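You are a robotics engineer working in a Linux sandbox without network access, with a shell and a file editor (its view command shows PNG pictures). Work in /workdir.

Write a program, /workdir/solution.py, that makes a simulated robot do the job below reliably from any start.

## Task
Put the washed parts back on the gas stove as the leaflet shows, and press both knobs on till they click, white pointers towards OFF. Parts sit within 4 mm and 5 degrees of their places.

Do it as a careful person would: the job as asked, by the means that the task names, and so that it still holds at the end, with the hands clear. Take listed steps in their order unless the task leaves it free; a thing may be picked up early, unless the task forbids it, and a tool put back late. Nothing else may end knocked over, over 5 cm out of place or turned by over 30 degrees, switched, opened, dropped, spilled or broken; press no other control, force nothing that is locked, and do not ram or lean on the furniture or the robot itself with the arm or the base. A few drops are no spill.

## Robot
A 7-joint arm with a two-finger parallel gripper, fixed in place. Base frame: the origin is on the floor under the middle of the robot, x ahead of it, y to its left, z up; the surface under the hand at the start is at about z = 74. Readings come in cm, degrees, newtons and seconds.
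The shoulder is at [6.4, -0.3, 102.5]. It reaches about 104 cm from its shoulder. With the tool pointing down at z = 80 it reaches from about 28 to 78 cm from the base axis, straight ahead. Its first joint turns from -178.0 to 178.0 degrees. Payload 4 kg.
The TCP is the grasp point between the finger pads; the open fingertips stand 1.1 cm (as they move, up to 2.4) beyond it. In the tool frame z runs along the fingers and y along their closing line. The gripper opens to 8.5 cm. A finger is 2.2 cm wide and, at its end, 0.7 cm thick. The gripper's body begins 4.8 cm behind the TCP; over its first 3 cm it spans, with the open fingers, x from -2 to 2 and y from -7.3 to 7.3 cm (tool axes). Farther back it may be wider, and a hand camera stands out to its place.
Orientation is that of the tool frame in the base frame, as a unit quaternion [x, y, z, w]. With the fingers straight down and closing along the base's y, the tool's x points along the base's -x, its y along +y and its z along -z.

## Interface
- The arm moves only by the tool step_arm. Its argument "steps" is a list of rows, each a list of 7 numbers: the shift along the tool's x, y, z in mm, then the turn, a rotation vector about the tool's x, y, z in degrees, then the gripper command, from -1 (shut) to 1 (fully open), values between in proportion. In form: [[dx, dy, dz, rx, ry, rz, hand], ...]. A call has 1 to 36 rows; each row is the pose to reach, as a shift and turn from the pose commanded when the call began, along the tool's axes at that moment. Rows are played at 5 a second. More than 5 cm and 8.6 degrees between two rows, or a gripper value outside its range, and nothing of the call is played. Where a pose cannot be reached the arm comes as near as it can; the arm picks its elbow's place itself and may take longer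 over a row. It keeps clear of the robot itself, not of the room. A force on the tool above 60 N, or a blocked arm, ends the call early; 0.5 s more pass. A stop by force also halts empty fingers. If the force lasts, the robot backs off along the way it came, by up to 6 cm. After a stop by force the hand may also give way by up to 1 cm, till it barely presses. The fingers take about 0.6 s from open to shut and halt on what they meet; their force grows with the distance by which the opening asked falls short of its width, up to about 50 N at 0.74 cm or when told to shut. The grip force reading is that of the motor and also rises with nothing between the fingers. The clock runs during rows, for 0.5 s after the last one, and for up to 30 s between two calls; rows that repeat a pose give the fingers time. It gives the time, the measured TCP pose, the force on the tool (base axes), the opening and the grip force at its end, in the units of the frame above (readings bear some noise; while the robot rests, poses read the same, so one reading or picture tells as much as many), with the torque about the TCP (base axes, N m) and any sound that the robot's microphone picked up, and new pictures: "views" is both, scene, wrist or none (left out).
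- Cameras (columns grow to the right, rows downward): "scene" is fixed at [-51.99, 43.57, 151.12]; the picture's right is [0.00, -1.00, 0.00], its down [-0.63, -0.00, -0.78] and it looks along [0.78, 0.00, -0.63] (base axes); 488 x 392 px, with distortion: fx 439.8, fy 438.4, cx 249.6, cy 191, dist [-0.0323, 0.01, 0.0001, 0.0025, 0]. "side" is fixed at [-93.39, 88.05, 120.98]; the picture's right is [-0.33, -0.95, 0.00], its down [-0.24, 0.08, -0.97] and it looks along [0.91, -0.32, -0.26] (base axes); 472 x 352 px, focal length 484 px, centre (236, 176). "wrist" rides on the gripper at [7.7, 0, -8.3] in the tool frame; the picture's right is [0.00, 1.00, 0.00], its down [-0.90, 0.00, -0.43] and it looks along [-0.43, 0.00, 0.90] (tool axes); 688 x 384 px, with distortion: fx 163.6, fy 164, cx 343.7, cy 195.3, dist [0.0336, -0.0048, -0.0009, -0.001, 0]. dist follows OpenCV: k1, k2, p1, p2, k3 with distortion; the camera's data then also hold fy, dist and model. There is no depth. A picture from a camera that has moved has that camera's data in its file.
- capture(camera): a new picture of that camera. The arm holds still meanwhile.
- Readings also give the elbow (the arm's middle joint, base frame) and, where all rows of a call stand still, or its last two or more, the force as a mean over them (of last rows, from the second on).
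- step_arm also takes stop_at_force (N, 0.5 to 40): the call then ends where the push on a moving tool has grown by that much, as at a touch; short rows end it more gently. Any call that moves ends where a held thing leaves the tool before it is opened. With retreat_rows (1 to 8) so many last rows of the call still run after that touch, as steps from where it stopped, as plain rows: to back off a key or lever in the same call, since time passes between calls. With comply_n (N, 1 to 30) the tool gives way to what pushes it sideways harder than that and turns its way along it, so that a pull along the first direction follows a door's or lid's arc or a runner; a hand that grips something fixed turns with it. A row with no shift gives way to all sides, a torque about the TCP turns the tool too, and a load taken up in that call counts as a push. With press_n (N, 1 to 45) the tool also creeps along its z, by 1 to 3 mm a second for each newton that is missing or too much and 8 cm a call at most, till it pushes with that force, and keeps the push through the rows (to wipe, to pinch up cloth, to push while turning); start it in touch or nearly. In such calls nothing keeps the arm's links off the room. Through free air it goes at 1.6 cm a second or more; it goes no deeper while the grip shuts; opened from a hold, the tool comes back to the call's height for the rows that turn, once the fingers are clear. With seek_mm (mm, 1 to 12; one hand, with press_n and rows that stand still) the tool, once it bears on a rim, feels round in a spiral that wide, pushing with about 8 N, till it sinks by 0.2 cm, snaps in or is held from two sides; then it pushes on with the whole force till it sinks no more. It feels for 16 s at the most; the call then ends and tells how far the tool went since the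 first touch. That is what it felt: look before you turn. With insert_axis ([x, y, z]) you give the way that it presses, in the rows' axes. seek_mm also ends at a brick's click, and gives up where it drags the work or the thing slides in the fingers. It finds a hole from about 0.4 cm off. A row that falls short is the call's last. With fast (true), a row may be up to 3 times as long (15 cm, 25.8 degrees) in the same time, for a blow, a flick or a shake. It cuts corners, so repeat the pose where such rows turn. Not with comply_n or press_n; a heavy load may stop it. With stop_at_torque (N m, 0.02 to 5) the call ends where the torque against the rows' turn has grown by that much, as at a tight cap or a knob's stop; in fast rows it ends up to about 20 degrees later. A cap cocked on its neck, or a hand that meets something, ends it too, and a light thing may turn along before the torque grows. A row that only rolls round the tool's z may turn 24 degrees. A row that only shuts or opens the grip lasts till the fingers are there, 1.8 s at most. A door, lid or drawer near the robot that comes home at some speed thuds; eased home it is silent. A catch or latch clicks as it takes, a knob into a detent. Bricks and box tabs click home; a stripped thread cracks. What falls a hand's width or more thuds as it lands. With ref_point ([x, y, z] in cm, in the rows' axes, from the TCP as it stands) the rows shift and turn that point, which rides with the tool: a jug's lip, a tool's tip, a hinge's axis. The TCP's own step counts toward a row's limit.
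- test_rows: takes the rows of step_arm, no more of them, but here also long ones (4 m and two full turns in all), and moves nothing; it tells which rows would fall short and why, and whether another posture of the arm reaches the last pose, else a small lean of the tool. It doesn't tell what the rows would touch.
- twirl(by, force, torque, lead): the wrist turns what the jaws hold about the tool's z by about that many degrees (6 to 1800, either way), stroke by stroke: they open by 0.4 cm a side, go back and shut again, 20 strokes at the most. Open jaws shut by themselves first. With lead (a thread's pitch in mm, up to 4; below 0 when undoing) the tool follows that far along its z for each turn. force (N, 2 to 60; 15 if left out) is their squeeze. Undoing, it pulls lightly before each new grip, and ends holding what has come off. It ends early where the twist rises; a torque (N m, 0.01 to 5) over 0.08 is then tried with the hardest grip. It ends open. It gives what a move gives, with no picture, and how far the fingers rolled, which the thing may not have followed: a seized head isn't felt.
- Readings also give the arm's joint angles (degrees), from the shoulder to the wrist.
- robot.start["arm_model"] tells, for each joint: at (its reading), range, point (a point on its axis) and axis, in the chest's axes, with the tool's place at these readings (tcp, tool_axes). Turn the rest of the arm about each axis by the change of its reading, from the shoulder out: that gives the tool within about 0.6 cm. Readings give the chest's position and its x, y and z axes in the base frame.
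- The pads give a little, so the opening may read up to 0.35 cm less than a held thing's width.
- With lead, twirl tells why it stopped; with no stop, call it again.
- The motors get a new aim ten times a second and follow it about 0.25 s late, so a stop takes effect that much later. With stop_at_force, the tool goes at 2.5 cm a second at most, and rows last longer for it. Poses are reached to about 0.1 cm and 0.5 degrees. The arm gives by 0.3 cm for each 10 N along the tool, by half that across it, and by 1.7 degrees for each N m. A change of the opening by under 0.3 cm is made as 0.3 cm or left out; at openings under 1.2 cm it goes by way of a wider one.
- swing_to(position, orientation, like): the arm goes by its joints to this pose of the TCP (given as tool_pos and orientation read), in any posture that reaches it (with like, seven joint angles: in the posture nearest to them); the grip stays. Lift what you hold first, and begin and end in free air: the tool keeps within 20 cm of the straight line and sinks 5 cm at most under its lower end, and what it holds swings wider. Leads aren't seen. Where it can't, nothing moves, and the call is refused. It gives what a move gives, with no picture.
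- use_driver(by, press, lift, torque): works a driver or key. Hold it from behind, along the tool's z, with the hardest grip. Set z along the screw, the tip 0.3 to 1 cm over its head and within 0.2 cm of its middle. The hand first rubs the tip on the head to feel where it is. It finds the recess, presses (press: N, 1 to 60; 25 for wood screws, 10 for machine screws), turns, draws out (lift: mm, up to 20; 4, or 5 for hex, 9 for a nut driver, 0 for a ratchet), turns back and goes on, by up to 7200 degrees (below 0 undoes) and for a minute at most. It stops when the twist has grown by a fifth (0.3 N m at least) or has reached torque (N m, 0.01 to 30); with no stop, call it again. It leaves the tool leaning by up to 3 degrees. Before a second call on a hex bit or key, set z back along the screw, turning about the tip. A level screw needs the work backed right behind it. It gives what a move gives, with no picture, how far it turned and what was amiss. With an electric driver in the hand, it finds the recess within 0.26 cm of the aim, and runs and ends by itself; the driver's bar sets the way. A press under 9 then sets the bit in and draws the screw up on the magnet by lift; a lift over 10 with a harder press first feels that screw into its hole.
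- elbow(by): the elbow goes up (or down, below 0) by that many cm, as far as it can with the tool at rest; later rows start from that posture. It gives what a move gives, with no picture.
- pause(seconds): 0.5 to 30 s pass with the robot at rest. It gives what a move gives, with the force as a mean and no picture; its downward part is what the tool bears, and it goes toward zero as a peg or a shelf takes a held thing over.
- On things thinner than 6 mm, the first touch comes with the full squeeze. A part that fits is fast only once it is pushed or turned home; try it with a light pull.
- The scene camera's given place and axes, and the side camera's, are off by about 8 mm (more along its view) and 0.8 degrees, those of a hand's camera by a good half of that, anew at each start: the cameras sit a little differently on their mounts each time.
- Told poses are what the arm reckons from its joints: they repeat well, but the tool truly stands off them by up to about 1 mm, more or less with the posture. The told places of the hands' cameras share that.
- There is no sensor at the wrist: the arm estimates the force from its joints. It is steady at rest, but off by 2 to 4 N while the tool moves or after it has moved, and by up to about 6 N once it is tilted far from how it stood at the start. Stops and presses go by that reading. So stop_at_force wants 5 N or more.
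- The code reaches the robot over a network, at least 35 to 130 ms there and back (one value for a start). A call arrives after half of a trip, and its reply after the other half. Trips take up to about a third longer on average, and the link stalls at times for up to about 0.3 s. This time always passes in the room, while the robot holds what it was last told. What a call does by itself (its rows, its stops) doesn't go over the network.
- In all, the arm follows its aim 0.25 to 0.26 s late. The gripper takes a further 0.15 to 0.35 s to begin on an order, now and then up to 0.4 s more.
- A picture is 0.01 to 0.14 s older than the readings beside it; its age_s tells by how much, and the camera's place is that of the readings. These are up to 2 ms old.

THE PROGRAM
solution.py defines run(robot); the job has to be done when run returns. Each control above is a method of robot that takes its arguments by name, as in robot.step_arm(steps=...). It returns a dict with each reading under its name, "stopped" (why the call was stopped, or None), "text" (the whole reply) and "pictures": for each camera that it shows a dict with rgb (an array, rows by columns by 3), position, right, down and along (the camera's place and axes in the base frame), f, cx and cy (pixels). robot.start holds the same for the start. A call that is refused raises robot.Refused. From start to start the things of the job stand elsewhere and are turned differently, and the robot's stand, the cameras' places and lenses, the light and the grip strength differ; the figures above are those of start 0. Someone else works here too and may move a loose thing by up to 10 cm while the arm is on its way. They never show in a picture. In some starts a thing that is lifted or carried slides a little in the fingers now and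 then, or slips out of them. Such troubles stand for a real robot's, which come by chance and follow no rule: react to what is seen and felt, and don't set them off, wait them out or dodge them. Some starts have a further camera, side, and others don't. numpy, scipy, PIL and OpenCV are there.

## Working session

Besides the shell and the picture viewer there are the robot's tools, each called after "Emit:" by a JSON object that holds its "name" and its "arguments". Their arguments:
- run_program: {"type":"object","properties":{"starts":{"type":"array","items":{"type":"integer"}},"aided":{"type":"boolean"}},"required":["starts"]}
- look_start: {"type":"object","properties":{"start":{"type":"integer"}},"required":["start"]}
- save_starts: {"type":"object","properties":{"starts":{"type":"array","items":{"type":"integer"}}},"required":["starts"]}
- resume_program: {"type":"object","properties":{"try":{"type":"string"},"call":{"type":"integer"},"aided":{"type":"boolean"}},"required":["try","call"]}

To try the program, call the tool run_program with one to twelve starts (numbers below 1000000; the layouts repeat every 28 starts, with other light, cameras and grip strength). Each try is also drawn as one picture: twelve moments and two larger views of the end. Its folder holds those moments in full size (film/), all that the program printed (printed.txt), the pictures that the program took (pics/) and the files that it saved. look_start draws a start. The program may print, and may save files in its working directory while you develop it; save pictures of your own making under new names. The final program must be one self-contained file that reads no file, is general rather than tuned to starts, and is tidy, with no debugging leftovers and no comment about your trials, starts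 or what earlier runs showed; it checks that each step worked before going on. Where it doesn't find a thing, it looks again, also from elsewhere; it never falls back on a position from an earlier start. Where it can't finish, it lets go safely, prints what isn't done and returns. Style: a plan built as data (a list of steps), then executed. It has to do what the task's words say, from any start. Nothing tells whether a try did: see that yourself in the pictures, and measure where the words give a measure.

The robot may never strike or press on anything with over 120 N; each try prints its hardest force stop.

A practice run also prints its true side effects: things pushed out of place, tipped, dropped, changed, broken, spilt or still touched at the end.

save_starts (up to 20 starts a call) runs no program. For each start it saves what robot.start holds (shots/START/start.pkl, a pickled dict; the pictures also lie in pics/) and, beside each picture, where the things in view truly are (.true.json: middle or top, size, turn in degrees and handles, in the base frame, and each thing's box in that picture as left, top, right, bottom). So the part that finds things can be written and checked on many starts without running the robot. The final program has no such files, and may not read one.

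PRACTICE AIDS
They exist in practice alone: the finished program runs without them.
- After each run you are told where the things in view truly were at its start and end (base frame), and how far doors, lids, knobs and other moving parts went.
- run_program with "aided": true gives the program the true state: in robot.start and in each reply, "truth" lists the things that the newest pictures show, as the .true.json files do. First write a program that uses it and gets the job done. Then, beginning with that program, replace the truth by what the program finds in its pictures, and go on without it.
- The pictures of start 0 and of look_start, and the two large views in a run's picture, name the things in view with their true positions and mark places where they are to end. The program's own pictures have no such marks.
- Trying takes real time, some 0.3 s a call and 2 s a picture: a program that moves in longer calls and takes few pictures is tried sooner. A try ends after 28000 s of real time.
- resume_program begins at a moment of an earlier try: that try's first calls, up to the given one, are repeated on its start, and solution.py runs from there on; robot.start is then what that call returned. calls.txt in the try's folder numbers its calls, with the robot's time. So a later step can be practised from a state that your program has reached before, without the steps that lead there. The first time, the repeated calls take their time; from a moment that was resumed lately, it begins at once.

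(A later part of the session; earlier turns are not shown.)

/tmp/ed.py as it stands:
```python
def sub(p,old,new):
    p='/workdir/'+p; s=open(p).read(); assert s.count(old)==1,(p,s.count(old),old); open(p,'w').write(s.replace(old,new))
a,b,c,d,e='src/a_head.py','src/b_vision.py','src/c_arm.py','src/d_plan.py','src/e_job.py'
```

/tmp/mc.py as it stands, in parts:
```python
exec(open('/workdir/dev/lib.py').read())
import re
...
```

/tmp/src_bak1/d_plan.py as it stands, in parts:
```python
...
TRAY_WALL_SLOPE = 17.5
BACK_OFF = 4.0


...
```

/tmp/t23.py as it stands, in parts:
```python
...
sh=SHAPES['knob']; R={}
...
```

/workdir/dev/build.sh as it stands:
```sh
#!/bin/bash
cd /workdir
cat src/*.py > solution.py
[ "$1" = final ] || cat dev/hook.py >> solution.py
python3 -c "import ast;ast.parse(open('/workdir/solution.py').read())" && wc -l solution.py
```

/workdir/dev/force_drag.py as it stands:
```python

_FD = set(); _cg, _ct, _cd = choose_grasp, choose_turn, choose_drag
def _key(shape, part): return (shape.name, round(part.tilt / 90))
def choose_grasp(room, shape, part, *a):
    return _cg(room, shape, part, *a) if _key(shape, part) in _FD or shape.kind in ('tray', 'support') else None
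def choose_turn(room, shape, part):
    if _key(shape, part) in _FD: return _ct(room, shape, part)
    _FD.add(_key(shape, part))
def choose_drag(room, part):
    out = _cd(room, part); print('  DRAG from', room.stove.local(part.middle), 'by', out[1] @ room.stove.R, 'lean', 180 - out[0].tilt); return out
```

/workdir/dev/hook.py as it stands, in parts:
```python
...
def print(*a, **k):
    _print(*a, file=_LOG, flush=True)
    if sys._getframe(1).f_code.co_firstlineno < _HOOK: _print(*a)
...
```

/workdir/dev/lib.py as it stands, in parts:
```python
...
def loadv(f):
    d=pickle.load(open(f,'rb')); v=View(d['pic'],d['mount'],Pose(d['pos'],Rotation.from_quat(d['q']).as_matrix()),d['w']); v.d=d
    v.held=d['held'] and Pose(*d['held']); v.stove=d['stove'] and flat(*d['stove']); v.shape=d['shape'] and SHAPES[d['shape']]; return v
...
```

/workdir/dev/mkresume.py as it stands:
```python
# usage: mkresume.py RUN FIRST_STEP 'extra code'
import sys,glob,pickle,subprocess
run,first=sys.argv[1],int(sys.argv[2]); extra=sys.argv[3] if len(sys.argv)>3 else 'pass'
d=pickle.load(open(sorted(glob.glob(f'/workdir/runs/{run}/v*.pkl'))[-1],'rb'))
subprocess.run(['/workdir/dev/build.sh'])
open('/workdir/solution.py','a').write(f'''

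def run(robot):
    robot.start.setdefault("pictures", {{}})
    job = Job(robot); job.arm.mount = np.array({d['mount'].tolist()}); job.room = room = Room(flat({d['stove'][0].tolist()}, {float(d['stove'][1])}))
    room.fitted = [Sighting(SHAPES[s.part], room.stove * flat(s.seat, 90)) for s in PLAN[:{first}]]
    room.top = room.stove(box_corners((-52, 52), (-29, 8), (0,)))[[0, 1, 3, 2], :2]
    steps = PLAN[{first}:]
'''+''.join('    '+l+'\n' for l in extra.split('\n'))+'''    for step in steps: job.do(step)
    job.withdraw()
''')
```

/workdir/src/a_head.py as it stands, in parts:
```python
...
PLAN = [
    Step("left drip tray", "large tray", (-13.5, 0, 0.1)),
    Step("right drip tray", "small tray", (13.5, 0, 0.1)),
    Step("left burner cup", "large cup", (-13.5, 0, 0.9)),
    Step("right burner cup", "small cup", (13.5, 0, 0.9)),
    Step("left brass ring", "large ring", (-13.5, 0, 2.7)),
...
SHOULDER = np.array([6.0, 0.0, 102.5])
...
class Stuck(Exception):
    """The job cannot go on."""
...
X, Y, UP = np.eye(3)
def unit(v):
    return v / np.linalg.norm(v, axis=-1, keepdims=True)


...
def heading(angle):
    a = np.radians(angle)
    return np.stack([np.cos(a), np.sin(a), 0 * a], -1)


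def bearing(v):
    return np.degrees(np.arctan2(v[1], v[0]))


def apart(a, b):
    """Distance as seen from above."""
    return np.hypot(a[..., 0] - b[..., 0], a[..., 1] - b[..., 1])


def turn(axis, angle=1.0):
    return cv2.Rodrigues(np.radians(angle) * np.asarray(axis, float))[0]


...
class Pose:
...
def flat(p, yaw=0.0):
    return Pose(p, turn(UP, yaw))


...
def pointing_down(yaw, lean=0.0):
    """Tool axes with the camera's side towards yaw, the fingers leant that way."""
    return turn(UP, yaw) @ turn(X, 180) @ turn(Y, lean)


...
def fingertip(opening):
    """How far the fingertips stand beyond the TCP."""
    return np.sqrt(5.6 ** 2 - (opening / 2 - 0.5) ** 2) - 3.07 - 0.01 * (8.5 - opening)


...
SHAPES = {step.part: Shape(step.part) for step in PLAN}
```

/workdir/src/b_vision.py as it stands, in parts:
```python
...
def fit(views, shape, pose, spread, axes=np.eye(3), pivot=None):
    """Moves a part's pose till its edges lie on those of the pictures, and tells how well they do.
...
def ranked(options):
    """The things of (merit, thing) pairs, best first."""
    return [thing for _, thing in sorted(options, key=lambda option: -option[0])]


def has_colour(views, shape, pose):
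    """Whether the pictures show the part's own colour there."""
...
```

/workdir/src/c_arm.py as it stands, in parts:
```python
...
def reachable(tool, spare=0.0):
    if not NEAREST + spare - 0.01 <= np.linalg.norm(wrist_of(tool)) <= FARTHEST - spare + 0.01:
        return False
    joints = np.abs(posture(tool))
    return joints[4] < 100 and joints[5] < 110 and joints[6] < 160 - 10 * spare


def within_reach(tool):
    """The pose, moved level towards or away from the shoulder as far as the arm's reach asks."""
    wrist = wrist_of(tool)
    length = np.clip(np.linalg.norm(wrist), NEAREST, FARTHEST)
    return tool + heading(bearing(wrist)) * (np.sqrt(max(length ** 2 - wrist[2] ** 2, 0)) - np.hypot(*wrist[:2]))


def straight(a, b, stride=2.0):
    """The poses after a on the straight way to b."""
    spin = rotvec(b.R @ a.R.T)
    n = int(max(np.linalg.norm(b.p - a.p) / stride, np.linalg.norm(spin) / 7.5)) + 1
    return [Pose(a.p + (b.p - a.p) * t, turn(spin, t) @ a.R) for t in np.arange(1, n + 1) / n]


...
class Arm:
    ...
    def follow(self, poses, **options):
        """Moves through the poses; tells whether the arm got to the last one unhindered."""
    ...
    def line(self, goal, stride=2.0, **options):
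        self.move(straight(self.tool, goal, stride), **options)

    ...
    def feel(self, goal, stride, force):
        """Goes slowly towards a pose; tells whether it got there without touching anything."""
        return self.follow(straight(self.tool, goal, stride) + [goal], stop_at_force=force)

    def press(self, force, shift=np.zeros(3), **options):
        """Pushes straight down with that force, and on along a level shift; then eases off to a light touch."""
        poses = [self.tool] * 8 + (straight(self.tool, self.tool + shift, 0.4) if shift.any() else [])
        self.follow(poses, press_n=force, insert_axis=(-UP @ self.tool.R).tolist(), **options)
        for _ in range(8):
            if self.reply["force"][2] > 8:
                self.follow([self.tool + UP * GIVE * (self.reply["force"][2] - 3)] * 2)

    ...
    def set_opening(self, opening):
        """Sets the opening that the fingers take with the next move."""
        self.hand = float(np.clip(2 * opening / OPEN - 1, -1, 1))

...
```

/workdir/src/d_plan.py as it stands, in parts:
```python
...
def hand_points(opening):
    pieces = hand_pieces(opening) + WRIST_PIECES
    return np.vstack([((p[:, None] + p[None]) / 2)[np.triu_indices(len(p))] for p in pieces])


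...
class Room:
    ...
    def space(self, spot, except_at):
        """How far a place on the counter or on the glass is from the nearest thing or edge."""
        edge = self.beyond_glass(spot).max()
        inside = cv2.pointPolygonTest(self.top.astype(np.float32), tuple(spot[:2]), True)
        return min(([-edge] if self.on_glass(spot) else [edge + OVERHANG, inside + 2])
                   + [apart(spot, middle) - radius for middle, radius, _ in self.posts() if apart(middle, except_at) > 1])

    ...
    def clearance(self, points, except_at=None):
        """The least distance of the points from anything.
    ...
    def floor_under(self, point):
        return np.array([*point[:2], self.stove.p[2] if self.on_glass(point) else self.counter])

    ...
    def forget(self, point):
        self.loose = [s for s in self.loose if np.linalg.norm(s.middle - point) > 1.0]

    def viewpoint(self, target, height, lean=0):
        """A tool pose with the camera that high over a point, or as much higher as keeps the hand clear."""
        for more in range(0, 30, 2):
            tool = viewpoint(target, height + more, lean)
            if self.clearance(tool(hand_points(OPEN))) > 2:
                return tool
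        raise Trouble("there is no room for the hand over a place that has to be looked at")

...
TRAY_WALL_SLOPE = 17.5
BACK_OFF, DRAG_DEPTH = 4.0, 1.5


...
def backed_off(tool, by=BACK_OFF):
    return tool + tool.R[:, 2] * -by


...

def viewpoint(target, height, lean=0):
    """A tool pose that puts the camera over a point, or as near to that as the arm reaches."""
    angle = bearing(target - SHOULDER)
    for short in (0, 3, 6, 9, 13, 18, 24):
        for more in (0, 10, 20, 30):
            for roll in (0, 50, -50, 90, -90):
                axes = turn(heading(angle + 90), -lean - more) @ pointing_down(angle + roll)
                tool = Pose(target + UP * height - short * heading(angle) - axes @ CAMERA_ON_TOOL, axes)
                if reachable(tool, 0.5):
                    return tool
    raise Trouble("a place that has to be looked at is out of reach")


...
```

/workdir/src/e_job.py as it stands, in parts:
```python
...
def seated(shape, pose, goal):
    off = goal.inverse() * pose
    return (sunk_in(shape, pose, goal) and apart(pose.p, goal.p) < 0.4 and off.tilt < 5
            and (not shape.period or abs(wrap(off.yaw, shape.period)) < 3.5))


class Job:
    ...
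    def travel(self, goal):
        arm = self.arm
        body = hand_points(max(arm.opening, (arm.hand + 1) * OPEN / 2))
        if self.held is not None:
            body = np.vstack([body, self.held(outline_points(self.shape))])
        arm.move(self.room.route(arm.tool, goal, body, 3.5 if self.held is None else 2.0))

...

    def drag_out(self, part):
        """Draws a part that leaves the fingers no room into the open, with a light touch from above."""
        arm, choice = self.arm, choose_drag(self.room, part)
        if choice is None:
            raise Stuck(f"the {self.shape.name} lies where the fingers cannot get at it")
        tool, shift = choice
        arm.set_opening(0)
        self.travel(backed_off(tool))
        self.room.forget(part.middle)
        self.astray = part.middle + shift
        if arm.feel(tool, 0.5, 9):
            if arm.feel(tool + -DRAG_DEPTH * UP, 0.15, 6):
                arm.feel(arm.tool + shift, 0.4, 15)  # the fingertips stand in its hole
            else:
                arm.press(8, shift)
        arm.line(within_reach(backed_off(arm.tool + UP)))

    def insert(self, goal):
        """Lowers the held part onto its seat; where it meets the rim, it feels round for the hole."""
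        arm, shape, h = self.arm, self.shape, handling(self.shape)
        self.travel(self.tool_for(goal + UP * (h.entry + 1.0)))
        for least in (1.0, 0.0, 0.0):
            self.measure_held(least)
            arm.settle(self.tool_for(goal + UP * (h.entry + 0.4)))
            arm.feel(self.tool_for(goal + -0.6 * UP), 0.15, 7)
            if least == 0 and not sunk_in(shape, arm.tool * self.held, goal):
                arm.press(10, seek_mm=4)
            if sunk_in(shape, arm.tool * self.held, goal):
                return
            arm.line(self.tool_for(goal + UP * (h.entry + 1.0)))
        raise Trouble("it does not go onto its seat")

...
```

```bash
cd /workdir && python3 - <<'E'
exec(open('/tmp/ed.py').read())
s=open('/workdir/'+d).read()
i=s.index('def choose_drag('); j=s.index('def viewpoint(target')
s=s[:i]+'''def choose_push(room, part):
    """A tool pose with the closed fingertips behind a part, and a shift that pushes it into the open; or None."""
    floor, body, run_up, shifts = room.floor_under(part.middle), hand_points(0), part.radius + 1.7, []
    for shift in np.vstack([length * heading(np.arange(0, 360, 5)) for length in (5, 10)]):
        spaces = [room.space(floor + shift * t, floor) for t in np.linspace(0, 1, 6)]
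        if min(spaces) > min(spaces[0], part.radius) - 0.1 and room.space(floor - run_up * unit(shift), floor) > 1:
            shifts.append((min(spaces[-1], part.radius + 4) - apart(floor + shift, SHOULDER) / 8, shift))
    leans = sorted(itertools.product(range(-45, 46, 15), range(-40, 21, 20)), key=np.linalg.norm)
    for shift, (side, ahead), yaw in itertools.product(ranked(shifts), leans, (0, 90, 180, 270)):
        axes = turn(UP, bearing(shift)) @ turn(X, side) @ turn(Y, ahead) @ pointing_down(yaw)
        tool = Pose(floor - run_up * unit(shift) - fingertip(0) * axes[:, 2], axes)
        tool += UP * (floor[2] + 0.4 - tool(body)[:, 2].min())
        way_in = [backed_off(tool) + 3 * UP, backed_off(tool), backed_off(tool, 2), tool]
        way_on = [tool + shift / 2, tool + shift, backed_off(tool + shift)]
        if (all(reachable(pose, 0.4) for pose in way_in + way_on)
                and room.clearance([pose(body) for pose in way_in]) > 0.25
                and room.clearance([pose(body) for pose in way_on], floor) > 0.25):
            return tool, shift
    return None


'''+s[j:]
open('/workdir/'+d,'w').write(s)
sub(d,'BACK_OFF, DRAG_DEPTH = 4.0, 1.5\n','BACK_OFF = 4.0\n')
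sub(c,'''    def press(self, force, shift=np.zeros(3), **options):
        """Pushes straight down with that force, and on along a level shift; then eases off to a light touch."""
        poses = [self.tool] * 8 + (straight(self.tool, self.tool + shift, 0.4) if shift.any() else [])
        self.follow(poses, press_n=force, insert_axis=(-UP @ self.tool.R).tolist(), **options)
''','''    def press(self, force, **options):
        """Pushes straight down with that force, then eases off to a light touch."""
        self.follow([self.tool] * 8, press_n=force, insert_axis=(-UP @ self.tool.R).tolist(), **options)
''')
s=open('/workdir/'+e).read()
i=s.index('    def drag_out('); j=s.index('    def insert(')
s=s[:i]+'''    def push_out(self, part):
        """Pushes a part that leaves the fingers no room into the open."""
        arm, choice = self.arm, choose_push(self.room, part)
        if choice is None:
            raise Stuck(f"the {self.shape.name} lies where the fingers cannot get at it")
        tool, shift = choice
        arm.set_opening(0)
        self.travel(backed_off(tool))
        self.room.forget(part.middle)
        self.astray = part.middle + shift
        if arm.feel(tool, 0.4, 9):
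            arm.feel(tool + shift, 0.4, 12)
        arm.line(within_reach(backed_off(arm.tool) + -0.5 * unit(shift)))

'''+s[j:]
open('/workdir/'+e,'w').write(s.replace('drag_out','push_out'))
E
sed -i 's/choose_drag/choose_push/g' /tmp/mc.py dev/force_drag.py
(python3 /tmp/mc.py 1 200 knob > /tmp/mc1.txt &  python3 /tmp/mc.py 2 200 cup,ring,cap > /tmp/mc2.txt; wait); for f in /tmp/mc[12].txt; do wc -l $f; grep -E 'FAIL|DRAG' $f; done
```

```text
179 /tmp/mc1.txt
DRAG knob side 94 [ 27.52 -10.05  -7.75] d 66 lean 0 [-0.36 -9.99  0.  ] then True 1s
DRAG knob side 0 [26.6   0.9  -7.75] d 72 lean 48 [1.58 4.74 0.  ] then True 3s
DRAG knob front 94 [  9.68 -17.13  -7.75] d 42 lean 48 [-9.52 -3.05  0.  ] then True 1s
DRAG knob front 94 [-11.89 -16.38  -7.75] d 52 lean 45 [ 4.95 -0.7   0.  ] then False 2s
DRAG knob open 94 [-49.79  -7.    -7.75] d 85 lean 45 [-0.95 -9.95  0.  ] then False 1s
DRAG knob side 94 [-26.17 -11.45  -7.75] d 63 lean 48 [-2.77  9.61  0.  ] then False 1s
FAIL knob side 180 [26.75  6.95 -7.75] d 75 None 2s
DRAG knob glass 94 [-1.76  5.4   0.  ] d 66 lean 15 [ 1.82 -9.83  0.  ] then True 1s
DRAG knob side 94 [ 27.36 -11.96  -7.75] d 53 lean 15 [-2.4  -9.71  0.  ] then True 1s
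DRAG knob glass 0 [-22.46   3.67   0.  ] d 74 lean 42 [1.58 4.74 0.  ] then True 1s
DRAG knob side 94 [-26.21 -10.47  -7.75] d 60 lean 15 [ -0.23 -10.     0.  ] then True 1s
DRAG knob front 94 [-16.75 -16.93  -7.75] d 49 lean 36 [ 9.81 -1.96  0.  ] then False 2s
DRAG knob front 94 [ -8.66 -17.07  -7.75] d 49 lean 48 [ 9.71 -2.4   0.  ] then True 1s
DRAG knob glass 94 [22.37  7.83  0.  ] d 78 lean 48 [-4.86  1.18  0.  ] then False 1s
DRAG knob side 94 [-26.3   -7.01  -7.75] d 58 lean 15 [-0.94 -9.96  0.  ] then False 1s
DRAG knob side 94 [27.07 -9.97 -7.75] d 64 lean 36 [3.4 9.4 0. ] then True 2s
DRAG knob front 94 [ -5.64 -17.83  -7.75] d 42 lean 48 [ 9.28 -3.72  0.  ] then True 2s
FAIL knob side 0 [-25.97   7.35  -7.75] d 75 None 2s
DRAG knob side 0 [-26.82   4.29  -7.75] d 77 lean 25 [-0.53  4.97  0.  ] then False 3s
DRAG knob side 0 [26.42  4.66 -7.75] d 76 lean 48 [1.13 4.87 0.  ] then False 3s
DRAG knob glass 94 [-12.25  -9.61   0.  ] d 58 lean 15 [9.8 2.  0. ] then True 1s
DRAG knob front 94 [  5.05 -17.28  -7.75] d 41 lean 15 [-9.88 -1.53  0.  ] then False 3s
DRAG knob side 180 [26.28 -0.75 -7.75] d 73 lean 48 [0.91 4.92 0.  ] then True 3s
DRAG knob side 0 [-26.93   1.21  -7.75] d 79 lean 57 [-0.9   4.92  0.  ] then False 3s
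DRAG knob side 0 [-26.25   3.5   -7.75] d 70 lean 48 [-1.14  4.87  0.  ] then True 4s
DRAG knob front 94 [-23.93 -17.71  -7.75] d 52 lean 15 [ 6.26 -7.79  0.  ] then True 1s
DRAG knob side 94 [ 27.43 -14.63  -7.75] d 60 lean 15 [-5.72 -8.2   0.  ] then True 1s
DRAG knob side 180 [-26.6    2.55  -7.75] d 74 lean 48 [-1.42  4.79  0.  ] then True 3s
FAIL knob side 180 [-25.99   7.11  -7.75] d 80 None 1s
DRAG knob side 94 [27.12  3.1  -7.75] d 74 lean 48 [1.55 4.75 0.  ] then True 2s
DRAG knob side 94 [-27.15   2.61  -7.75] d 80 lean 57 [-0.83  4.93  0.  ] then False 1s
DRAG knob front 94 [-21.97 -17.05  -7.75] d 50 lean 48 [ 8.67 -4.98  0.  ] then True 2s
DRAG knob side 94 [-27.67  -8.51  -7.75] d 66 lean 48 [-2.58  4.28  0.  ] then True 2s
DRAG knob side 180 [-25.95  -4.69  -7.75] d 73 lean 25 [-0.04  5.    0.  ] then False 3s
DRAG knob side 94 [26.81  5.36 -7.75] d 69 lean 45 [2.02 4.57 0.  ] then True 2s
DRAG knob side 0 [-27.73   5.4   -7.75] d 78 lean 20 [1.62 4.73 0.  ] then False 4s
DRAG knob front 94 [ 24.01 -17.55  -7.75] d 49 lean 30 [-4.23 -9.06  0.  ] then True 1s
FAIL knob side 180 [-26.18   7.79  -7.75] d 75 None 1s
DRAG knob side 94 [-26.95   0.88  -7.75] d 64 lean 45 [-2.12  4.53  0.  ] then False 2s
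DRAG knob glass 94 [ 5.32 -6.01  0.  ] d 61 lean 45 [-4.75  1.55  0.  ] then True 1s
DRAG knob side 94 [26.54 -8.64 -7.75] d 56 lean 30 [ 2.77 -9.61  0.  ] then True 1s
DRAG knob front 94 [-11.46 -17.67  -7.75] d 51 lean 48 [ 9.51 -3.11  0.  ] then True 2s
FAIL knob side 94 [-25.95   6.56  -7.75] d 73 None 1s
DRAG knob front 94 [  5.17 -18.1   -7.75] d 44 lean 15 [-9.66 -2.59  0.  ] then True 3s
DRAG knob side 180 [-26.57   4.54  -7.75] d 80 lean 57 [-0.55  4.97  0.  ] then False 2s
175 /tmp/mc2.txt
FAIL large ring side 180 [-27.85   7.94  -7.75] d 85 None 1s
FAIL large cup side 38 [-27.65   6.32  -7.75] d 72 None 1s
FAIL small ring side 180 [-27.2    5.71  -7.75] d 78 None 1s
DRAG small cap side 0 [-27.15  -0.97  -7.75] d 76 lean 48 [-1.67  4.71  0.  ] then True 3s
DRAG small cup side 38 [-27.36 -10.03  -7.75] d 67 lean 48 [-4.15  9.1   0.  ] then True 2s
DRAG small cup side 38 [-27.34  -0.03  -7.75] d 73 lean 48 [-1.8   4.66  0.  ] then True 2s
FAIL large ring side 180 [-27.97   6.38  -7.75] d 76 None 1s
```

```bash
cd /workdir && python3 - <<'E'
exec(open('/tmp/ed.py').read())
s=open('/workdir/'+d).read()
i=s.index('def choose_push('); j=s.index('def viewpoint(target')
s=s[:i]+'''def choose_push(room, part):
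    """A tool pose with the closed fingertips behind a part, and a shift that pushes it into the open; or None."""
    floor, body, shifts = room.floor_under(part.middle), hand_points(0), []
    for shift in np.vstack([length * heading(np.arange(0, 360, 5)) for length in (6, 12)]):
        spaces = [room.space(floor + shift * t, floor) for t in np.linspace(0, 1, 6)]
        behind = floor - (part.radius + 1.7) * unit(shift)
        if min(spaces) > min(spaces[0], part.radius) - 0.1 and room.space(behind, floor) > 1:
            shifts.append((min(spaces[-1], part.radius + 4) - apart(floor + shift, SHOULDER) / 5, (behind, shift)))
    leans = sorted(itertools.product(range(-45, 46, 15), repeat=2), key=np.linalg.norm)
    for (behind, shift), (side, back), yaw in itertools.product(ranked(shifts), leans, (0, 90, 180, 270)):
        axes = turn(UP, bearing(shift)) @ turn(X, side) @ turn(Y, back) @ pointing_down(yaw)
        tool = Pose(behind - max(back, 0) / 40 * unit(shift) - fingertip(0) * axes[:, 2], axes)
        tool += UP * (floor[2] + 0.6 - tool(body)[:, 2].min())
        way_in = [backed_off(tool) + 3 * UP, backed_off(tool), backed_off(tool, 2), tool]
        way_on = [tool + shift / 2, tool + shift, tool + shift + 4 * UP]
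        if (all(reachable(pose, 0.4) for pose in way_in + way_on)
                and room.clearance([pose(body) for pose in way_in]) > 0.2
                and room.clearance([pose(body) for pose in way_on], floor) > 0.2):
            return tool, shift
    return None


'''+s[j:]
open('/workdir/'+d,'w').write(s)
sub(e,'''        arm.line(within_reach(backed_off(arm.tool) + -0.5 * unit(shift)))
''','''        arm.line(within_reach(backed_off(arm.tool + -0.5 * unit(shift))))
''')
sub(d,'tool + shift + 4 * UP]','backed_off(tool + shift)]')
E
(python3 /tmp/mc.py 1 200 knob > /tmp/mc1.txt &  python3 /tmp/mc.py 2 200 cup,ring,cap > /tmp/mc2.txt; wait); for f in /tmp/mc[12].txt; do wc -l $f; grep -c DRAG $f; grep -E 'FAIL|False' $f; done
```

```text
179 /tmp/mc1.txt
42
DRAG knob front 94 [-11.89 -16.38  -7.75] d 52 lean 47 [-11.74  -2.47   0.  ] then False 2s
DRAG knob front 94 [-16.75 -16.93  -7.75] d 49 lean 33 [11.77 -2.35  0.  ] then False 2s
DRAG knob glass 94 [22.37  7.83  0.  ] d 78 lean 52 [-5.83  1.42  0.  ] then False 1s
DRAG knob front 94 [  5.05 -17.28  -7.75] d 41 lean 15 [11.77 -2.33  0.  ] then False 3s
DRAG knob side 0 [-26.93   1.21  -7.75] d 79 lean 52 [-0.57  5.97  0.  ] then False 4s
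FAIL knob side 180 [-25.99   7.11  -7.75] d 80 None 1s
DRAG knob side 94 [27.12  3.1  -7.75] d 74 lean 41 [  0.4  -11.99   0.  ] then False 3s
DRAG knob side 94 [-27.15   2.61  -7.75] d 80 lean 33 [-0.48  5.98  0.  ] then False 4s
FAIL knob side 180 [-26.18   7.79  -7.75] d 75 None 1s
FAIL knob side 94 [-25.95   6.56  -7.75] d 73 None 1s
DRAG knob side 180 [-26.57   4.54  -7.75] d 80 lean 33 [  0.27 -12.     0.  ] then False 3s
175 /tmp/mc2.txt
4
FAIL large ring side 180 [-27.85   7.94  -7.75] d 85 None 0s
FAIL large cup side 38 [-27.65   6.32  -7.75] d 72 None 1s
FAIL large ring side 180 [-27.97   6.38  -7.75] d 76 None 1s
```

```bash
cd /workdir && sed -i "s/out = _cd(room, part); print('  DRAG from', room.stove.local(part.middle), 'by', out\[1\] @ room.stove.R, 'lean', 180 - out\[0\].tilt); return out/out = _cd(room, part); print('  DRAG from', room.stove.local(part.middle), 'by', out and out[1] @ room.stove.R, 'lean', out and round(180 - out[0].tilt)); return out/" dev/force_drag.py; python3 dev/mkresume.py 014_start18 10 'job.astray = room.stove((-28.8,-11,6)); steps = steps[:1]
room.loose = [Sighting(SHAPES["knob"], flat((42.1,-49.2,74)))]'; cat dev/force_drag.py >> solution.py
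```

```text
1581 solution.py
```

Emit:
{"name": "resume_program", "arguments": {"try": "014_start18", "call": 405, "aided": true}}

```text
start 18: the program ran to its end; ended at 1108 s after 155 calls; force stops 0; side effects: none; picture: runs/020_start18/film.png
truly, at the start (base frame, cm): gas stove middle [61.9, -0.8, 78.8], turned -91.0 degrees; large drip tray middle [44.2, -35.1, 74.8], turned -93.0 degrees; large burner cup middle [40.3, 29.8, 75.2], turned -165.0 degrees; large brass burner ring middle [38.2, 0.2, 74.9], turned 44.0 degrees; large burner cap middle [41.5, 10.9, 74.8], turned 1.0 degrees; large pan support middle [78.3, 38.1, 77.4], turned 33.0 degrees; small drip tray middle [37.6, 47.1, 74.8], turned 9.0 degrees; small burner cup middle [41.6, 21.2, 75.2], turned 177.0 degrees; small brass burner ring middle [33.2, 12.5, 74.9], turned -177.0 degrees; small burner cap middle [33.1, -22.2, 74.8], turned 37.0 degrees; small pan support middle [66.4, -45.4, 77.4], turned -165.0 degrees; stove knob middle [56.5, 44.9, 75.1], turned 99.0 degrees; stove knob middle [42.1, -49.2, 75.1], turned 92.0 degrees
truly, at the end (base frame, cm): gas stove middle [61.9, -0.8, 78.8], turned -91.0 degrees; large drip tray middle [63.1, 12.6, 82.6], turned -50.0 degrees; large burner cup middle [63.2, 12.8, 83.8], turned 164.0 degrees; large brass burner ring middle [63.1, 12.7, 85.3], turned 58.0 degrees; large burner cap middle [63.2, 12.6, 86.3], turned 0.0 degrees; large pan support middle [63.2, 12.7, 85.2], turned -1.0 degrees; small drip tray middle [62.6, -14.3, 82.6], turned -72.0 degrees; small burner cup middle [62.6, -14.3, 83.8], turned 123.0 degrees; small brass burner ring middle [62.5, -14.3, 85.3], turned 154.0 degrees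; small burner cap middle [62.5, -14.2, 86.3], turned 67.0 degrees; small pan support middle [62.6, -14.3, 85.2], turned -91.0 degrees; stove knob middle [51.1, 3.7, 83.0], turned -92.0 degrees; stove knob middle [42.1, -49.2, 75.1], turned 92.0 degrees
```

```bash
cd /workdir && cut -c1-260 runs/020_start18/log.txt | grep -E -A2 'DRAG' | cut -c1-170; dev/build.sh; cat dev/force_drag.py >> solution.py
```

```text
  DRAG from [-26.25  -6.19  -6.65] by [ -3.83 -11.37   0.  ] lean 52
  SEARCH v12 58s -> (array([-25.76, -11.89,  -6.65]), 'err [0.01 0.01 0.01] tilt 180.0/180 yaw -36.4')
  v13 take knob score 0.41 moved [ 0.09 -0.03 -0.09] [0. 0. 0.] | before err [0.01 0.01 0.01] tilt 180.0/180 yaw -36.4 | after err [-0.01  0.14  0.01] tilt 180.0/180 yaw 
--
  DRAG from [-36.36 -10.29  -6.01] by [  5.33 -10.75   0.  ] lean 0
  SEARCH v26 61s -> (array([-31.71, -19.64,  -6.1 ]), 'err [0.1  0.04 0.06] tilt 95.2/94 yaw 71.7')
  v27 take knob score 0.45 moved [ 0.06 -0.01 -0.02] [0. 0. 0.] | before err [0.1  0.04 0.06] tilt 95.2/94 yaw 71.7 | after err [0.15 0.08 0.06] tilt 95.2/94 yaw 71.7
--
  DRAG from [-42.08 -17.9   -6.65] by [ 9.99 -6.65  0.  ] lean 0
  SEARCH v40 47s -> (array([-32.53, -24.1 ,  -6.65]), 'err [0.06 0.07 0.01] tilt 0.0/0 yaw 2.0')
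  v41 take knob score 0.64 moved [-0.03  0.02  0.  ] [ 0.   -0.    1.12] | before err [0.06 0.07 0.01] tilt 0.0/0 yaw 2.0 | after err [0.04 0.05 0.01] tilt 0.0/0 yaw 0.8
1581 solution.py
```

Emit:
{"name": "run_program", "arguments": {"starts": [26,27], "aided": true}}

```text
start 26: the program ran to its end; ended at 1089 s after 542 calls; force stops 0; side effects: none; picture: runs/021_start26/film.png
truly, at the start (base frame, cm): gas stove middle [52.2, 50.2, 78.8], turned -39.0 degrees; large drip tray middle [66.2, 7.4, 74.8], turned 36.0 degrees; large burner cup middle [30.1, 39.4, 75.2], turned -42.0 degrees; large brass burner ring middle [44.7, 20.4, 74.9], turned -44.0 degrees; large burner cap middle [17.4, 52.5, 74.8], turned -31.0 degrees; large pan support middle [32.2, 86.4, 77.4], turned -87.0 degrees; small drip tray middle [9.1, 71.1, 74.8], turned -52.0 degrees; small burner cup middle [33.5, 31.4, 75.2], turned 127.0 degrees; small brass burner ring middle [23.0, 44.2, 74.9], turned -58.0 degrees; small burner cap middle [54.5, 14.3, 74.8], turned 58.0 degrees; small pan support middle [81.4, 21.9, 77.4], turned 162.0 degrees; stove knob middle [20.0, 74.9, 75.1], turned 49.0 degrees; stove knob middle [76.6, -3.5, 75.1], turned -35.0 degrees
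truly, at the end (base frame, cm): gas stove middle [52.2, 50.2, 78.8], turned -39.0 degrees; large drip tray middle [42.1, 59.3, 82.6], turned 101.0 degrees; large burner cup middle [42.2, 59.5, 83.8], turned -34.0 degrees; large brass burner ring middle [42.2, 59.4, 85.3], turned -24.0 degrees; large burner cap middle [42.2, 59.4, 86.3], turned -13.0 degrees; large pan support middle [42.2, 59.4, 85.2], turned -129.0 degrees; small drip tray middle [63.3, 42.4, 82.6], turned -106.0 degrees; small burner cup middle [63.2, 42.5, 83.8], turned 66.0 degrees; small brass burner ring middle [63.3, 42.5, 85.3], turned -34.0 degrees; small burner cap middle [63.2, 42.5, 86.3], turned 113.0 degrees; small pan support middle [63.3, 42.5, 85.2], turned -129.0 degrees; stove knob middle [42.0, 44.3, 83.0], turned -39.0 degrees; stove knob middle [48.6, 39.1, 83.0], turned -39.0 degrees
All parts are back on the stove.

start 27: the program ran to its end; ended at 1117 s after 563 calls; force stops 0; side effects: none; picture: runs/021_start27/film.png
truly, at the start (base frame, cm): gas stove middle [43.7, 52.0, 78.8], turned -40.0 degrees; large drip tray middle [64.2, 10.5, 74.8], turned 116.0 degrees; large burner cup middle [23.8, 35.3, 75.2], turned -42.0 degrees; large brass burner ring middle [38.5, 24.9, 74.9], turned -65.0 degrees; large burner cap middle [11.3, 50.2, 74.8], turned -162.0 degrees; large pan support middle [15.4, 78.9, 77.4], turned -33.0 degrees; small drip tray middle [2.2, 59.6, 74.8], turned -47.0 degrees; small burner cup middle [28.3, 28.7, 75.2], turned -36.0 degrees; small brass burner ring middle [18.5, 43.5, 74.9], turned -41.0 degrees; small burner cap middle [42.8, 14.6, 74.8], turned -9.0 degrees; small pan support middle [79.6, 24.5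, 77.4], turned 110.0 degrees; stove knob middle [-3.6, 72.8, 75.1], turned -121.0 degrees; stove knob middle [59.0, 23.5, 75.1], turned -4.0 degrees
truly, at the end (base frame, cm): gas stove middle [43.7, 52.0, 78.8], turned -40.0 degrees; large drip tray middle [34.0, 61.3, 82.6], turned 166.0 degrees; large burner cup middle [34.0, 61.5, 83.8], turned -44.0 degrees; large brass burner ring middle [34.0, 61.5, 85.3], turned -35.0 degrees; large burner cap middle [34.0, 61.5, 86.3], turned 176.0 degrees; large pan support middle [34.0, 61.4, 85.2], turned -40.0 degrees; small drip tray middle [54.6, 43.9, 82.6], turned -88.0 degrees; small burner cup middle [54.6, 44.0, 83.8], turned -75.0 degrees; small brass burner ring middle [54.6, 44.0, 85.3], turned -60.0 degrees; small burner cap middle [54.6, 44.0, 86.3], turned 8.0 degrees; small pan support middle [54.6, 44.0, 85.2], turned 140.0 degrees; stove knob middle [39.8, 40.9, 83.0], turned -40.0 degrees; stove knob middle [33.4, 46.4, 83.0], turned -40.0 degrees
right knob: it slipped out of the fingers
All parts are back on the stove.
```

```bash
cd /workdir && for s in 26 27; do cat runs/021_start$s/log.txt | grep -E -A2 'DRAG' | grep -v '^--\|take' | cut -c1-150; done
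```

```text
  DRAG from [-10.37 -23.24  -6.55] by [11.66  2.84  0.  ] lean 60
  SEARCH v41 77s -> (array([ -6.66, -22.11,  -6.55]), 'err [-0.08  0.04 -0.08] tilt 0.0/0 yaw 0.0')
  DRAG from [ -2.76 -27.34  -6.55] by [5.93 0.91 0.  ] lean 0
  SEARCH v54 71s -> (array([  2.53, -26.44,  -6.55]), 'err [-0.11  0.02 -0.08] tilt 0.0/0 yaw 0.0')
  DRAG from [ 12.88 -28.87  -6.85] by [-11.18   4.36   0.  ] lean 0
  SEARCH v67 82s -> (array([  2.39, -24.68,  -6.85]), 'err [-0.12  0.08 -0.08] tilt 0.0/0 yaw 0.0')
  DRAG from [-18.97 -23.96  -6.85] by [12.   -0.27  0.  ] lean 0
  SEARCH v80 75s -> (array([ -7.68, -24.07,  -6.85]), 'err [-0.1   0.06 -0.08] tilt 0.0/0 yaw 0.0')
  DRAG from [-28.53 -20.98  -6.95] by [11.93 -1.32  0.  ] lean 0
  SEARCH v93 54s -> (array([-17.26, -22.31,  -6.95]), 'err [-0.08  0.02 -0.08] tilt 0.0/0 yaw 0.0')
  DRAG from [ 24.34 -27.45  -6.95] by [-12.     0.27   0.  ] lean 0
  SEARCH v106 46s -> (array([ 12.89, -27.28,  -6.95]), 'err [-0.15  0.09 -0.08] tilt 0.0/0 yaw 0.0')
  DRAG from [-40.5   -1.89  -6.65] by [  5.76 -10.53   0.  ] lean 15
  SEARCH v136 50s -> (array([-43.54,   3.96,  -6.65]), 'err [-0.16  0.05 -0.08] tilt 0.0/0 yaw -0.6')
  DRAG from [ -4.38 -26.55  -6.55] by [2.51 5.45 0.  ] lean 0
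  SEARCH v41 76s -> (array([ -2.05, -21.71,  -6.55]), 'err [ 0.03 -0.06 -0.02] tilt 0.0/0 yaw 0.0')
  DRAG from [  3.3  -28.67  -6.55] by [-5.45  2.51  0.  ] lean 0
  SEARCH v54 72s -> (array([ -1.45, -26.34,  -6.55]), 'err [ 0.1  -0.08 -0.02] tilt 0.0/0 yaw 0.0')
  DRAG from [ 13.54 -25.04  -6.85] by [-5.97 -0.56  0.  ] lean 0
  SEARCH v67 83s -> (array([  8.27, -25.67,  -6.85]), 'err [ 0.03 -0.05 -0.02] tilt 0.0/0 yaw 0.0')
  DRAG from [-13.77 -23.72  -6.85] by [11.83 -2.02  0.  ] lean 0
  SEARCH v80 75s -> (array([ -2.49, -25.54,  -6.85]), 'err [ 0.02  0.01 -0.02] tilt 0.0/0 yaw 0.0')
  DRAG from [-23.57 -23.17  -6.95] by [11.83 -2.02  0.  ] lean 0
  SEARCH v93 56s -> (array([-12.4 , -25.23,  -6.95]), 'err [ 0.06 -0.05 -0.02] tilt 0.0/0 yaw 0.0')
  DRAG from [ 23.54 -30.02  -6.95] by [-11.61   3.04   0.  ] lean 0
  SEARCH v106 48s -> (array([ 12.57, -27.23,  -6.95]), 'err [ 0.   -0.02 -0.02] tilt 0.0/0 yaw 0.0')
  DRAG from [ 30.11 -12.77  -6.65] by [ -5.01 -10.9    0.  ] lean 0
  SEARCH v133 44s -> (array([ 25.72, -23.25,  -6.65]), 'err [ 0.01 -0.1  -0.02] tilt 0.0/0 yaw 2.2')
```

```bash
cd /workdir && python3 - <<'E'
exec(open('/tmp/ed.py').read())
s=open('/workdir/'+d).read()
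i=s.index('def choose_push('); j=s.index('def viewpoint(target')
s=s[:i]+'''def choose_push(room, part):
    """A tool pose with the closed fingertips behind a part, and a shift that pushes it into the open; or None."""
    floor, body, options = room.floor_under(part.middle), hand_points(0), []
    for shift in np.vstack([length * heading(np.arange(0, 360, 5)) for length in (6, 12)]):
        spaces = [room.space(floor + shift * t, floor) for t in np.linspace(0, 1, 6)]
        behind = floor - (part.radius + 1.7) * unit(shift)
        if min(spaces) > min(spaces[0], part.radius) - 0.1 and room.space(behind, floor) > 1:
            merit = min(spaces[-1], part.radius + 4) - apart(floor + shift, SHOULDER) / 5
            options += [(merit - np.hypot(side, back) / 12, (behind, shift, side, back))
                        for side in range(-45, 46, 15) for back in range(-45, 46, 15)]
    for (behind, shift, side, back), yaw in itertools.product(ranked(options), (0, 90, 180, 270)):
        axes = turn(UP, bearing(shift)) @ turn(Y, back) @ turn(X, side) @ pointing_down(yaw)
        tool = Pose(behind - max(back, 0) / 40 * unit(shift) - fingertip(0) * axes[:, 2], axes)
        tool += UP * (floor[2] + 0.6 - tool(body)[:, 2].min())
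        way_in = [backed_off(tool) + 3 * UP, backed_off(tool), backed_off(tool, 2), tool]
        way_on = [tool + shift / 2, tool + shift, backed_off(tool + shift)]
        if (all(reachable(pose, 0.4) for pose in way_in + way_on)
                and room.clearance([pose(body) for pose in way_in]) > 0.2
                and room.clearance([pose(body) for pose in way_on], floor) > 0.2):
            return tool, shift
    return None


'''+s[j:]
open('/workdir/'+d,'w').write(s)
E
(python3 /tmp/mc.py 1 200 knob > /tmp/mc1.txt &  python3 /tmp/mc.py 2 200 cup,ring,cap > /tmp/mc2.txt; wait); for f in /tmp/mc[12].txt; do wc -l $f; grep -c DRAG $f; grep -cE 'FAIL' $f; grep -c False $f; grep -o 'lean [0-9]*' $f | sort | uniq -c | tr '\n' ' '; done
```

```text
179 /tmp/mc1.txt
42
3
9
      8 lean 0      15 lean 15       1 lean 21      15 lean 33       2 lean 41       1 lean 52 175 /tmp/mc2.txt
4
3
1
      1 lean 21       2 lean 33       1 lean 60 
```

```bash
cd /workdir && dev/build.sh final && awk 'length>120{print FILENAME": "FNR": "length": "$0}' src/*.py; python3 -m pyflakes solution.py 2>&1 | head; sed -n 1,130p src/d_plan.py
```

```text
1482 solution.py
src/a_head.py: 257: 121:         return raster[np.clip(z / self.CELL + 5.5, 0, 399).astype(int), np.clip(r / self.CELL + 0.5, 0, 449).astype(int)]
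src/d_plan.py: 31: 122:                    + [apart(spot, middle) - radius for middle, radius, _ in self.posts() if apart(middle, except_at) > 1])
src/d_plan.py: 61: 121:         gaps = [height.min(), outside(np.linalg.norm(stove.clip(0), axis=1), local[:, 2]), outside(leaflet, height - 28)]
src/d_plan.py: 161: 122:                         tip = (shape.radius - r) * heading(angle) + 0.4 * np.sin(np.radians(lean)) * heading(angle + side)
src/e_job.py: 112: 121:             guesses = [pose for pose in guesses if has_colour(views, shape, pose) and not room.accounts_for(shape, pose)]
src/e_job.py: 258: 121:         """Brings the part onto its seat, or else only nearer to upright or into the open; tells whether it is fitted."""
python3.13: No module named pyflakes
# ------------------------------------------------------ clearance and grasps

def hand_points(opening):
    pieces = hand_pieces(opening) + WRIST_PIECES
    return np.vstack([((p[:, None] + p[None]) / 2)[np.triu_indices(len(p))] for p in pieces])


def outline_points(shape):
    circle = shape.radius * heading(np.arange(0, 360, 20))
    return np.vstack([circle, circle / 2, circle + UP * shape.height])


class Room:
    """What the hand has to keep clear of."""

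    def __init__(self, stove):
        self.stove, self.counter = stove, stove.p[2] - STOVE_HEIGHT
        self.loose, self.fitted = [], []
        self.top = stove(GLASS_MIDDLE + box_corners((-25, 25), (-13.5, 13.5), (0,)))[:, :2]

    def extend_top(self):
        """Where a part lies, there is counter."""
        rims = [s.middle + s.radius * heading(np.arange(0, 360, 45)) for s in self.loose if s.score > 0.8]
        self.top = cv2.convexHull(np.vstack([self.top] + [rim[:, :2] for rim in rims]).astype(np.float32))[:, 0]

    def space(self, spot, except_at):
        """How far a place on the counter or on the glass is from the nearest thing or edge."""
        edge = self.beyond_glass(spot).max()
        inside = cv2.pointPolygonTest(self.top.astype(np.float32), tuple(spot[:2]), True)
        return min(([-edge] if self.on_glass(spot) else [edge + OVERHANG, inside + 2])
                   + [apart(spot, middle) - radius for middle, radius, _ in self.posts() if apart(middle, except_at) > 1])

    def free_spots(self, radius, except_at):
        """Places on the counter with room for a part of that radius, roomy and near ones first."""
        options = []
        for spot in self.stove(grid(-STOVE_HEIGHT * UP, 60, 3)).reshape(-1, 3):
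            space = self.space(spot, except_at)
            if space > radius + 2 and 35 < apart(spot, SHOULDER) < 80:
                options.append((min(space, radius + 8) - apart(spot, except_at) / 15, spot))
        return ranked(options)[:40]

    def posts(self):
        """Parts, stubs and spindles as upright cylinders: middle, radius, top."""
        posts = [(s.middle, s.radius, s.top) for s in self.loose + self.fitted]
        posts += [(self.stove(stub), outer + 0.2, self.stove(stub)[2]) for stub, _, outer in STUBS]
        return posts + [(self.stove(step.seat), 0.5, self.stove.p[2] + SPINDLE_TOP)
                        for step in PLAN if step.part == "knob"]

    def clearance(self, points, except_at=None):
        """The least distance of the points from anything.

        What stands at except_at is left out, and the floor under it may be skimmed."""
        points = np.reshape(points, (-1, 3))

        def outside(level, above):
            return np.where((level > 0) & (above > 0), np.hypot(level, above), np.maximum(level, above)).min()

        local, height = self.stove.local(points), points[:, 2] - self.counter
        leaflet = np.maximum(np.abs(local[:, 0]) - 30, 15 + 0.5 * height.clip(0, 27) - local[:, 1])
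        stove = self.beyond_glass(points) + OVERHANG * ramp(local[:, 2:], -2, -5)
        gaps = [height.min(), outside(np.linalg.norm(stove.clip(0), axis=1), local[:, 2]), outside(leaflet, height - 28)]
        if except_at is not None:
            gaps[self.on_glass(except_at)] *= 4
        for middle, radius, top in self.posts():
            if except_at is None or apart(middle, except_at) > 1.0:
                gaps.append(outside(apart(points, middle) - radius, points[:, 2] - top))
        return min(gaps)

    def beyond_glass(self, points):
        return np.abs(self.stove.local(points) - GLASS_MIDDLE)[..., :2] - GLASS_HALF

    def on_glass(self, point):
        return bool(self.beyond_glass(point).max() < 0 and point[2] > self.stove.p[2] - 3)

    def way_out(self, part):
        """The level shift that brings a part on the counter out from under the glass's edge."""
        gaps, sides = self.beyond_glass(part.middle), np.sign(self.stove.local(part.middle) - GLASS_MIDDLE)
        length = 0 if self.on_glass(part.middle) else max(part.radius + 0.7 - gaps.max(), 0)
        return length * (self.stove.R * sides)[:, gaps.argmax()]

    def floor_under(self, point):
        return np.array([*point[:2], self.stove.p[2] if self.on_glass(point) else self.counter])

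    def resting_places(self, centre, half):
        """Points 6 cm apart on whatever a part may have fallen on: the counter, the glass or a burner."""
        places = []
        for spot in grid(np.array([*centre[:2], self.stove.p[2]]), half, 6).reshape(-1, 3):
            levels = {self.floor_under(spot + 3 * heading(angle))[2] for angle in range(0, 360, 45)}
            burner = [s.top for s in self.fitted if s.shape.kind in ("cup", "ring") and apart(s.middle, spot) < 6]
            places += [np.array([*spot[:2], z]) for z in [*levels, *sorted(burner)[-1:]]]
        return places

    def accounts_for(self, shape, pose):
        """Whether what looks like this part may be one of those that are known to be there."""
        middle = pose(shape.middle)
        known = self.loose + [s for s in self.fitted if middle[2] < s.middle[2] + 0.5]
        return any(apart(s.middle, middle) < 1.5 and s.radius > shape.radius - 2 for s in known)

    def forget(self, point):
        self.loose = [s for s in self.loose if np.linalg.norm(s.middle - point) > 1.0]

    def viewpoint(self, target, height, lean=0):
        """A tool pose with the camera that high over a point, or as much higher as keeps the hand clear."""
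        for more in range(0, 30, 2):
            tool = viewpoint(target, height + more, lean)
            if self.clearance(tool(hand_points(OPEN))) > 2:
                return tool
        raise Trouble("there is no room for the hand over a place that has to be looked at")

    def route(self, start, goal, body, stride):
        """A way up, across and down again, as low as leaves the body (tool frame points) clear of things."""
        def raised(pose, z):
            return within_reach(pose + UP * max(z - pose.p[2], 0))

        for z in min(start.p[2], goal.p[2]) + np.arange(0, 36, 1.5):
            a, b = raised(start, z), raised(goal, z)
            for inward in (0, 4, 8, 12) if z > goal.p[2] and apart(a.p, b.p) > 25 else (0,):
                across = arc(a, b, stride, inward)
                if self.clearance([pose(body) for pose in across]) > 1.5:
                    up = [raised(pose, 0) for pose in straight(start, start + UP * (a.p - start.p)[2], 2.5)]
                    down = [raised(pose, 0) for pose in straight(goal + UP * (b.p - goal.p)[2], goal, 2.5)]
                    return up + across + down
        raise Trouble("there is no clear way for the hand")


# For each kind of part: the width that is pinched, the opening to come in with, the height of the
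# fingertips over the part's underside, and how far over its seat it may first meet something.
Handling = namedtuple("Handling", "width opening tip entry")
TRAY_WALL_SLOPE = 17.5
BACK_OFF = 4.0
```

```bash
cd /workdir && cat > /tmp/t26.py <<'E'
exec(open('/workdir/dev/lib.py').read())
R={}
nxt={'tray':'cup','cup':'ring','ring':'cap','cap':'support'}
for run in sorted(glob.glob('/workdir/runs/01[23479]_*')+glob.glob('/workdir/runs/021_*')):
    fs=sorted(glob.glob(run+'/v*_check.pkl'))
    for i in range(0,len(fs)-2,3):
        V=[loadv(f) for f in fs[i:i+3]]; sh=V[0].shape; S=V[0].stove
        steps=[s for s in PLAN if s.part==sh.name]
        st=min(steps,key=lambda s:apart(S(s.seat),np.mean([v.camera.p for v in V],0)))
        for tag,shape,seat in [('there',sh,st.seat)]+([('absent',SHAPES[sh.name.split()[0]+' '+nxt[sh.kind]],[s for s in PLAN if s.part==sh.name.split()[0]+' '+nxt[sh.kind]][0].seat)] if sh.kind in nxt else []):
            goal=S*flat(seat,90)
            p,s=fit(V,shape,goal,(0.15, 0.15, 0.15, 2, 2, 2 if shape.period else 0))
            R.setdefault((shape.kind,tag),[]).append((s,has_colour(V,shape,p),seated(shape,p,goal)))
for k,a in sorted(R.items()):
    a=np.array(a,float); print(k,len(a),'score min %.2f med %.2f max %.2f'%(a[:,0].min(),np.median(a[:,0]),a[:,0].max()),'colour',a[:,1].mean().round(2),'seated',a[:,2].mean().round(2),'pass',((a[:,0]>.25)&(a[:,2]>0)).mean().round(2))
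E
time python3 /tmp/t26.py
```

```text
('cap', 'absent') 46 score min 0.30 med 0.33 max 0.38 colour 0.0 seated 0.87 pass 0.87
('cap', 'there') 46 score min 0.48 med 0.52 max 0.56 colour 1.0 seated 1.0 pass 1.0
('cup', 'absent') 48 score min 0.18 med 0.21 max 0.24 colour 1.0 seated 1.0 pass 0.0
('cup', 'there') 48 score min 0.45 med 0.50 max 0.55 colour 1.0 seated 1.0 pass 1.0
('knob', 'there') 46 score min 0.56 med 0.59 max 0.62 colour 1.0 seated 1.0 pass 1.0
('ring', 'absent') 48 score min 0.21 med 0.24 max 0.29 colour 0.0 seated 0.96 pass 0.44
('ring', 'there') 46 score min 0.54 med 0.57 max 0.60 colour 1.0 seated 1.0 pass 1.0
('support', 'absent') 46 score min 0.11 med 0.14 max 0.17 colour 1.0 seated 0.91 pass 0.0
('support', 'there') 46 score min 0.34 med 0.36 max 0.41 colour 1.0 seated 1.0 pass 1.0
('tray', 'there') 48 score min 0.50 med 0.53 max 0.56 colour 1.0 seated 1.0 pass 1.0
real	2m30.418s
user	2m21.788s
sys	0m1.881s
```

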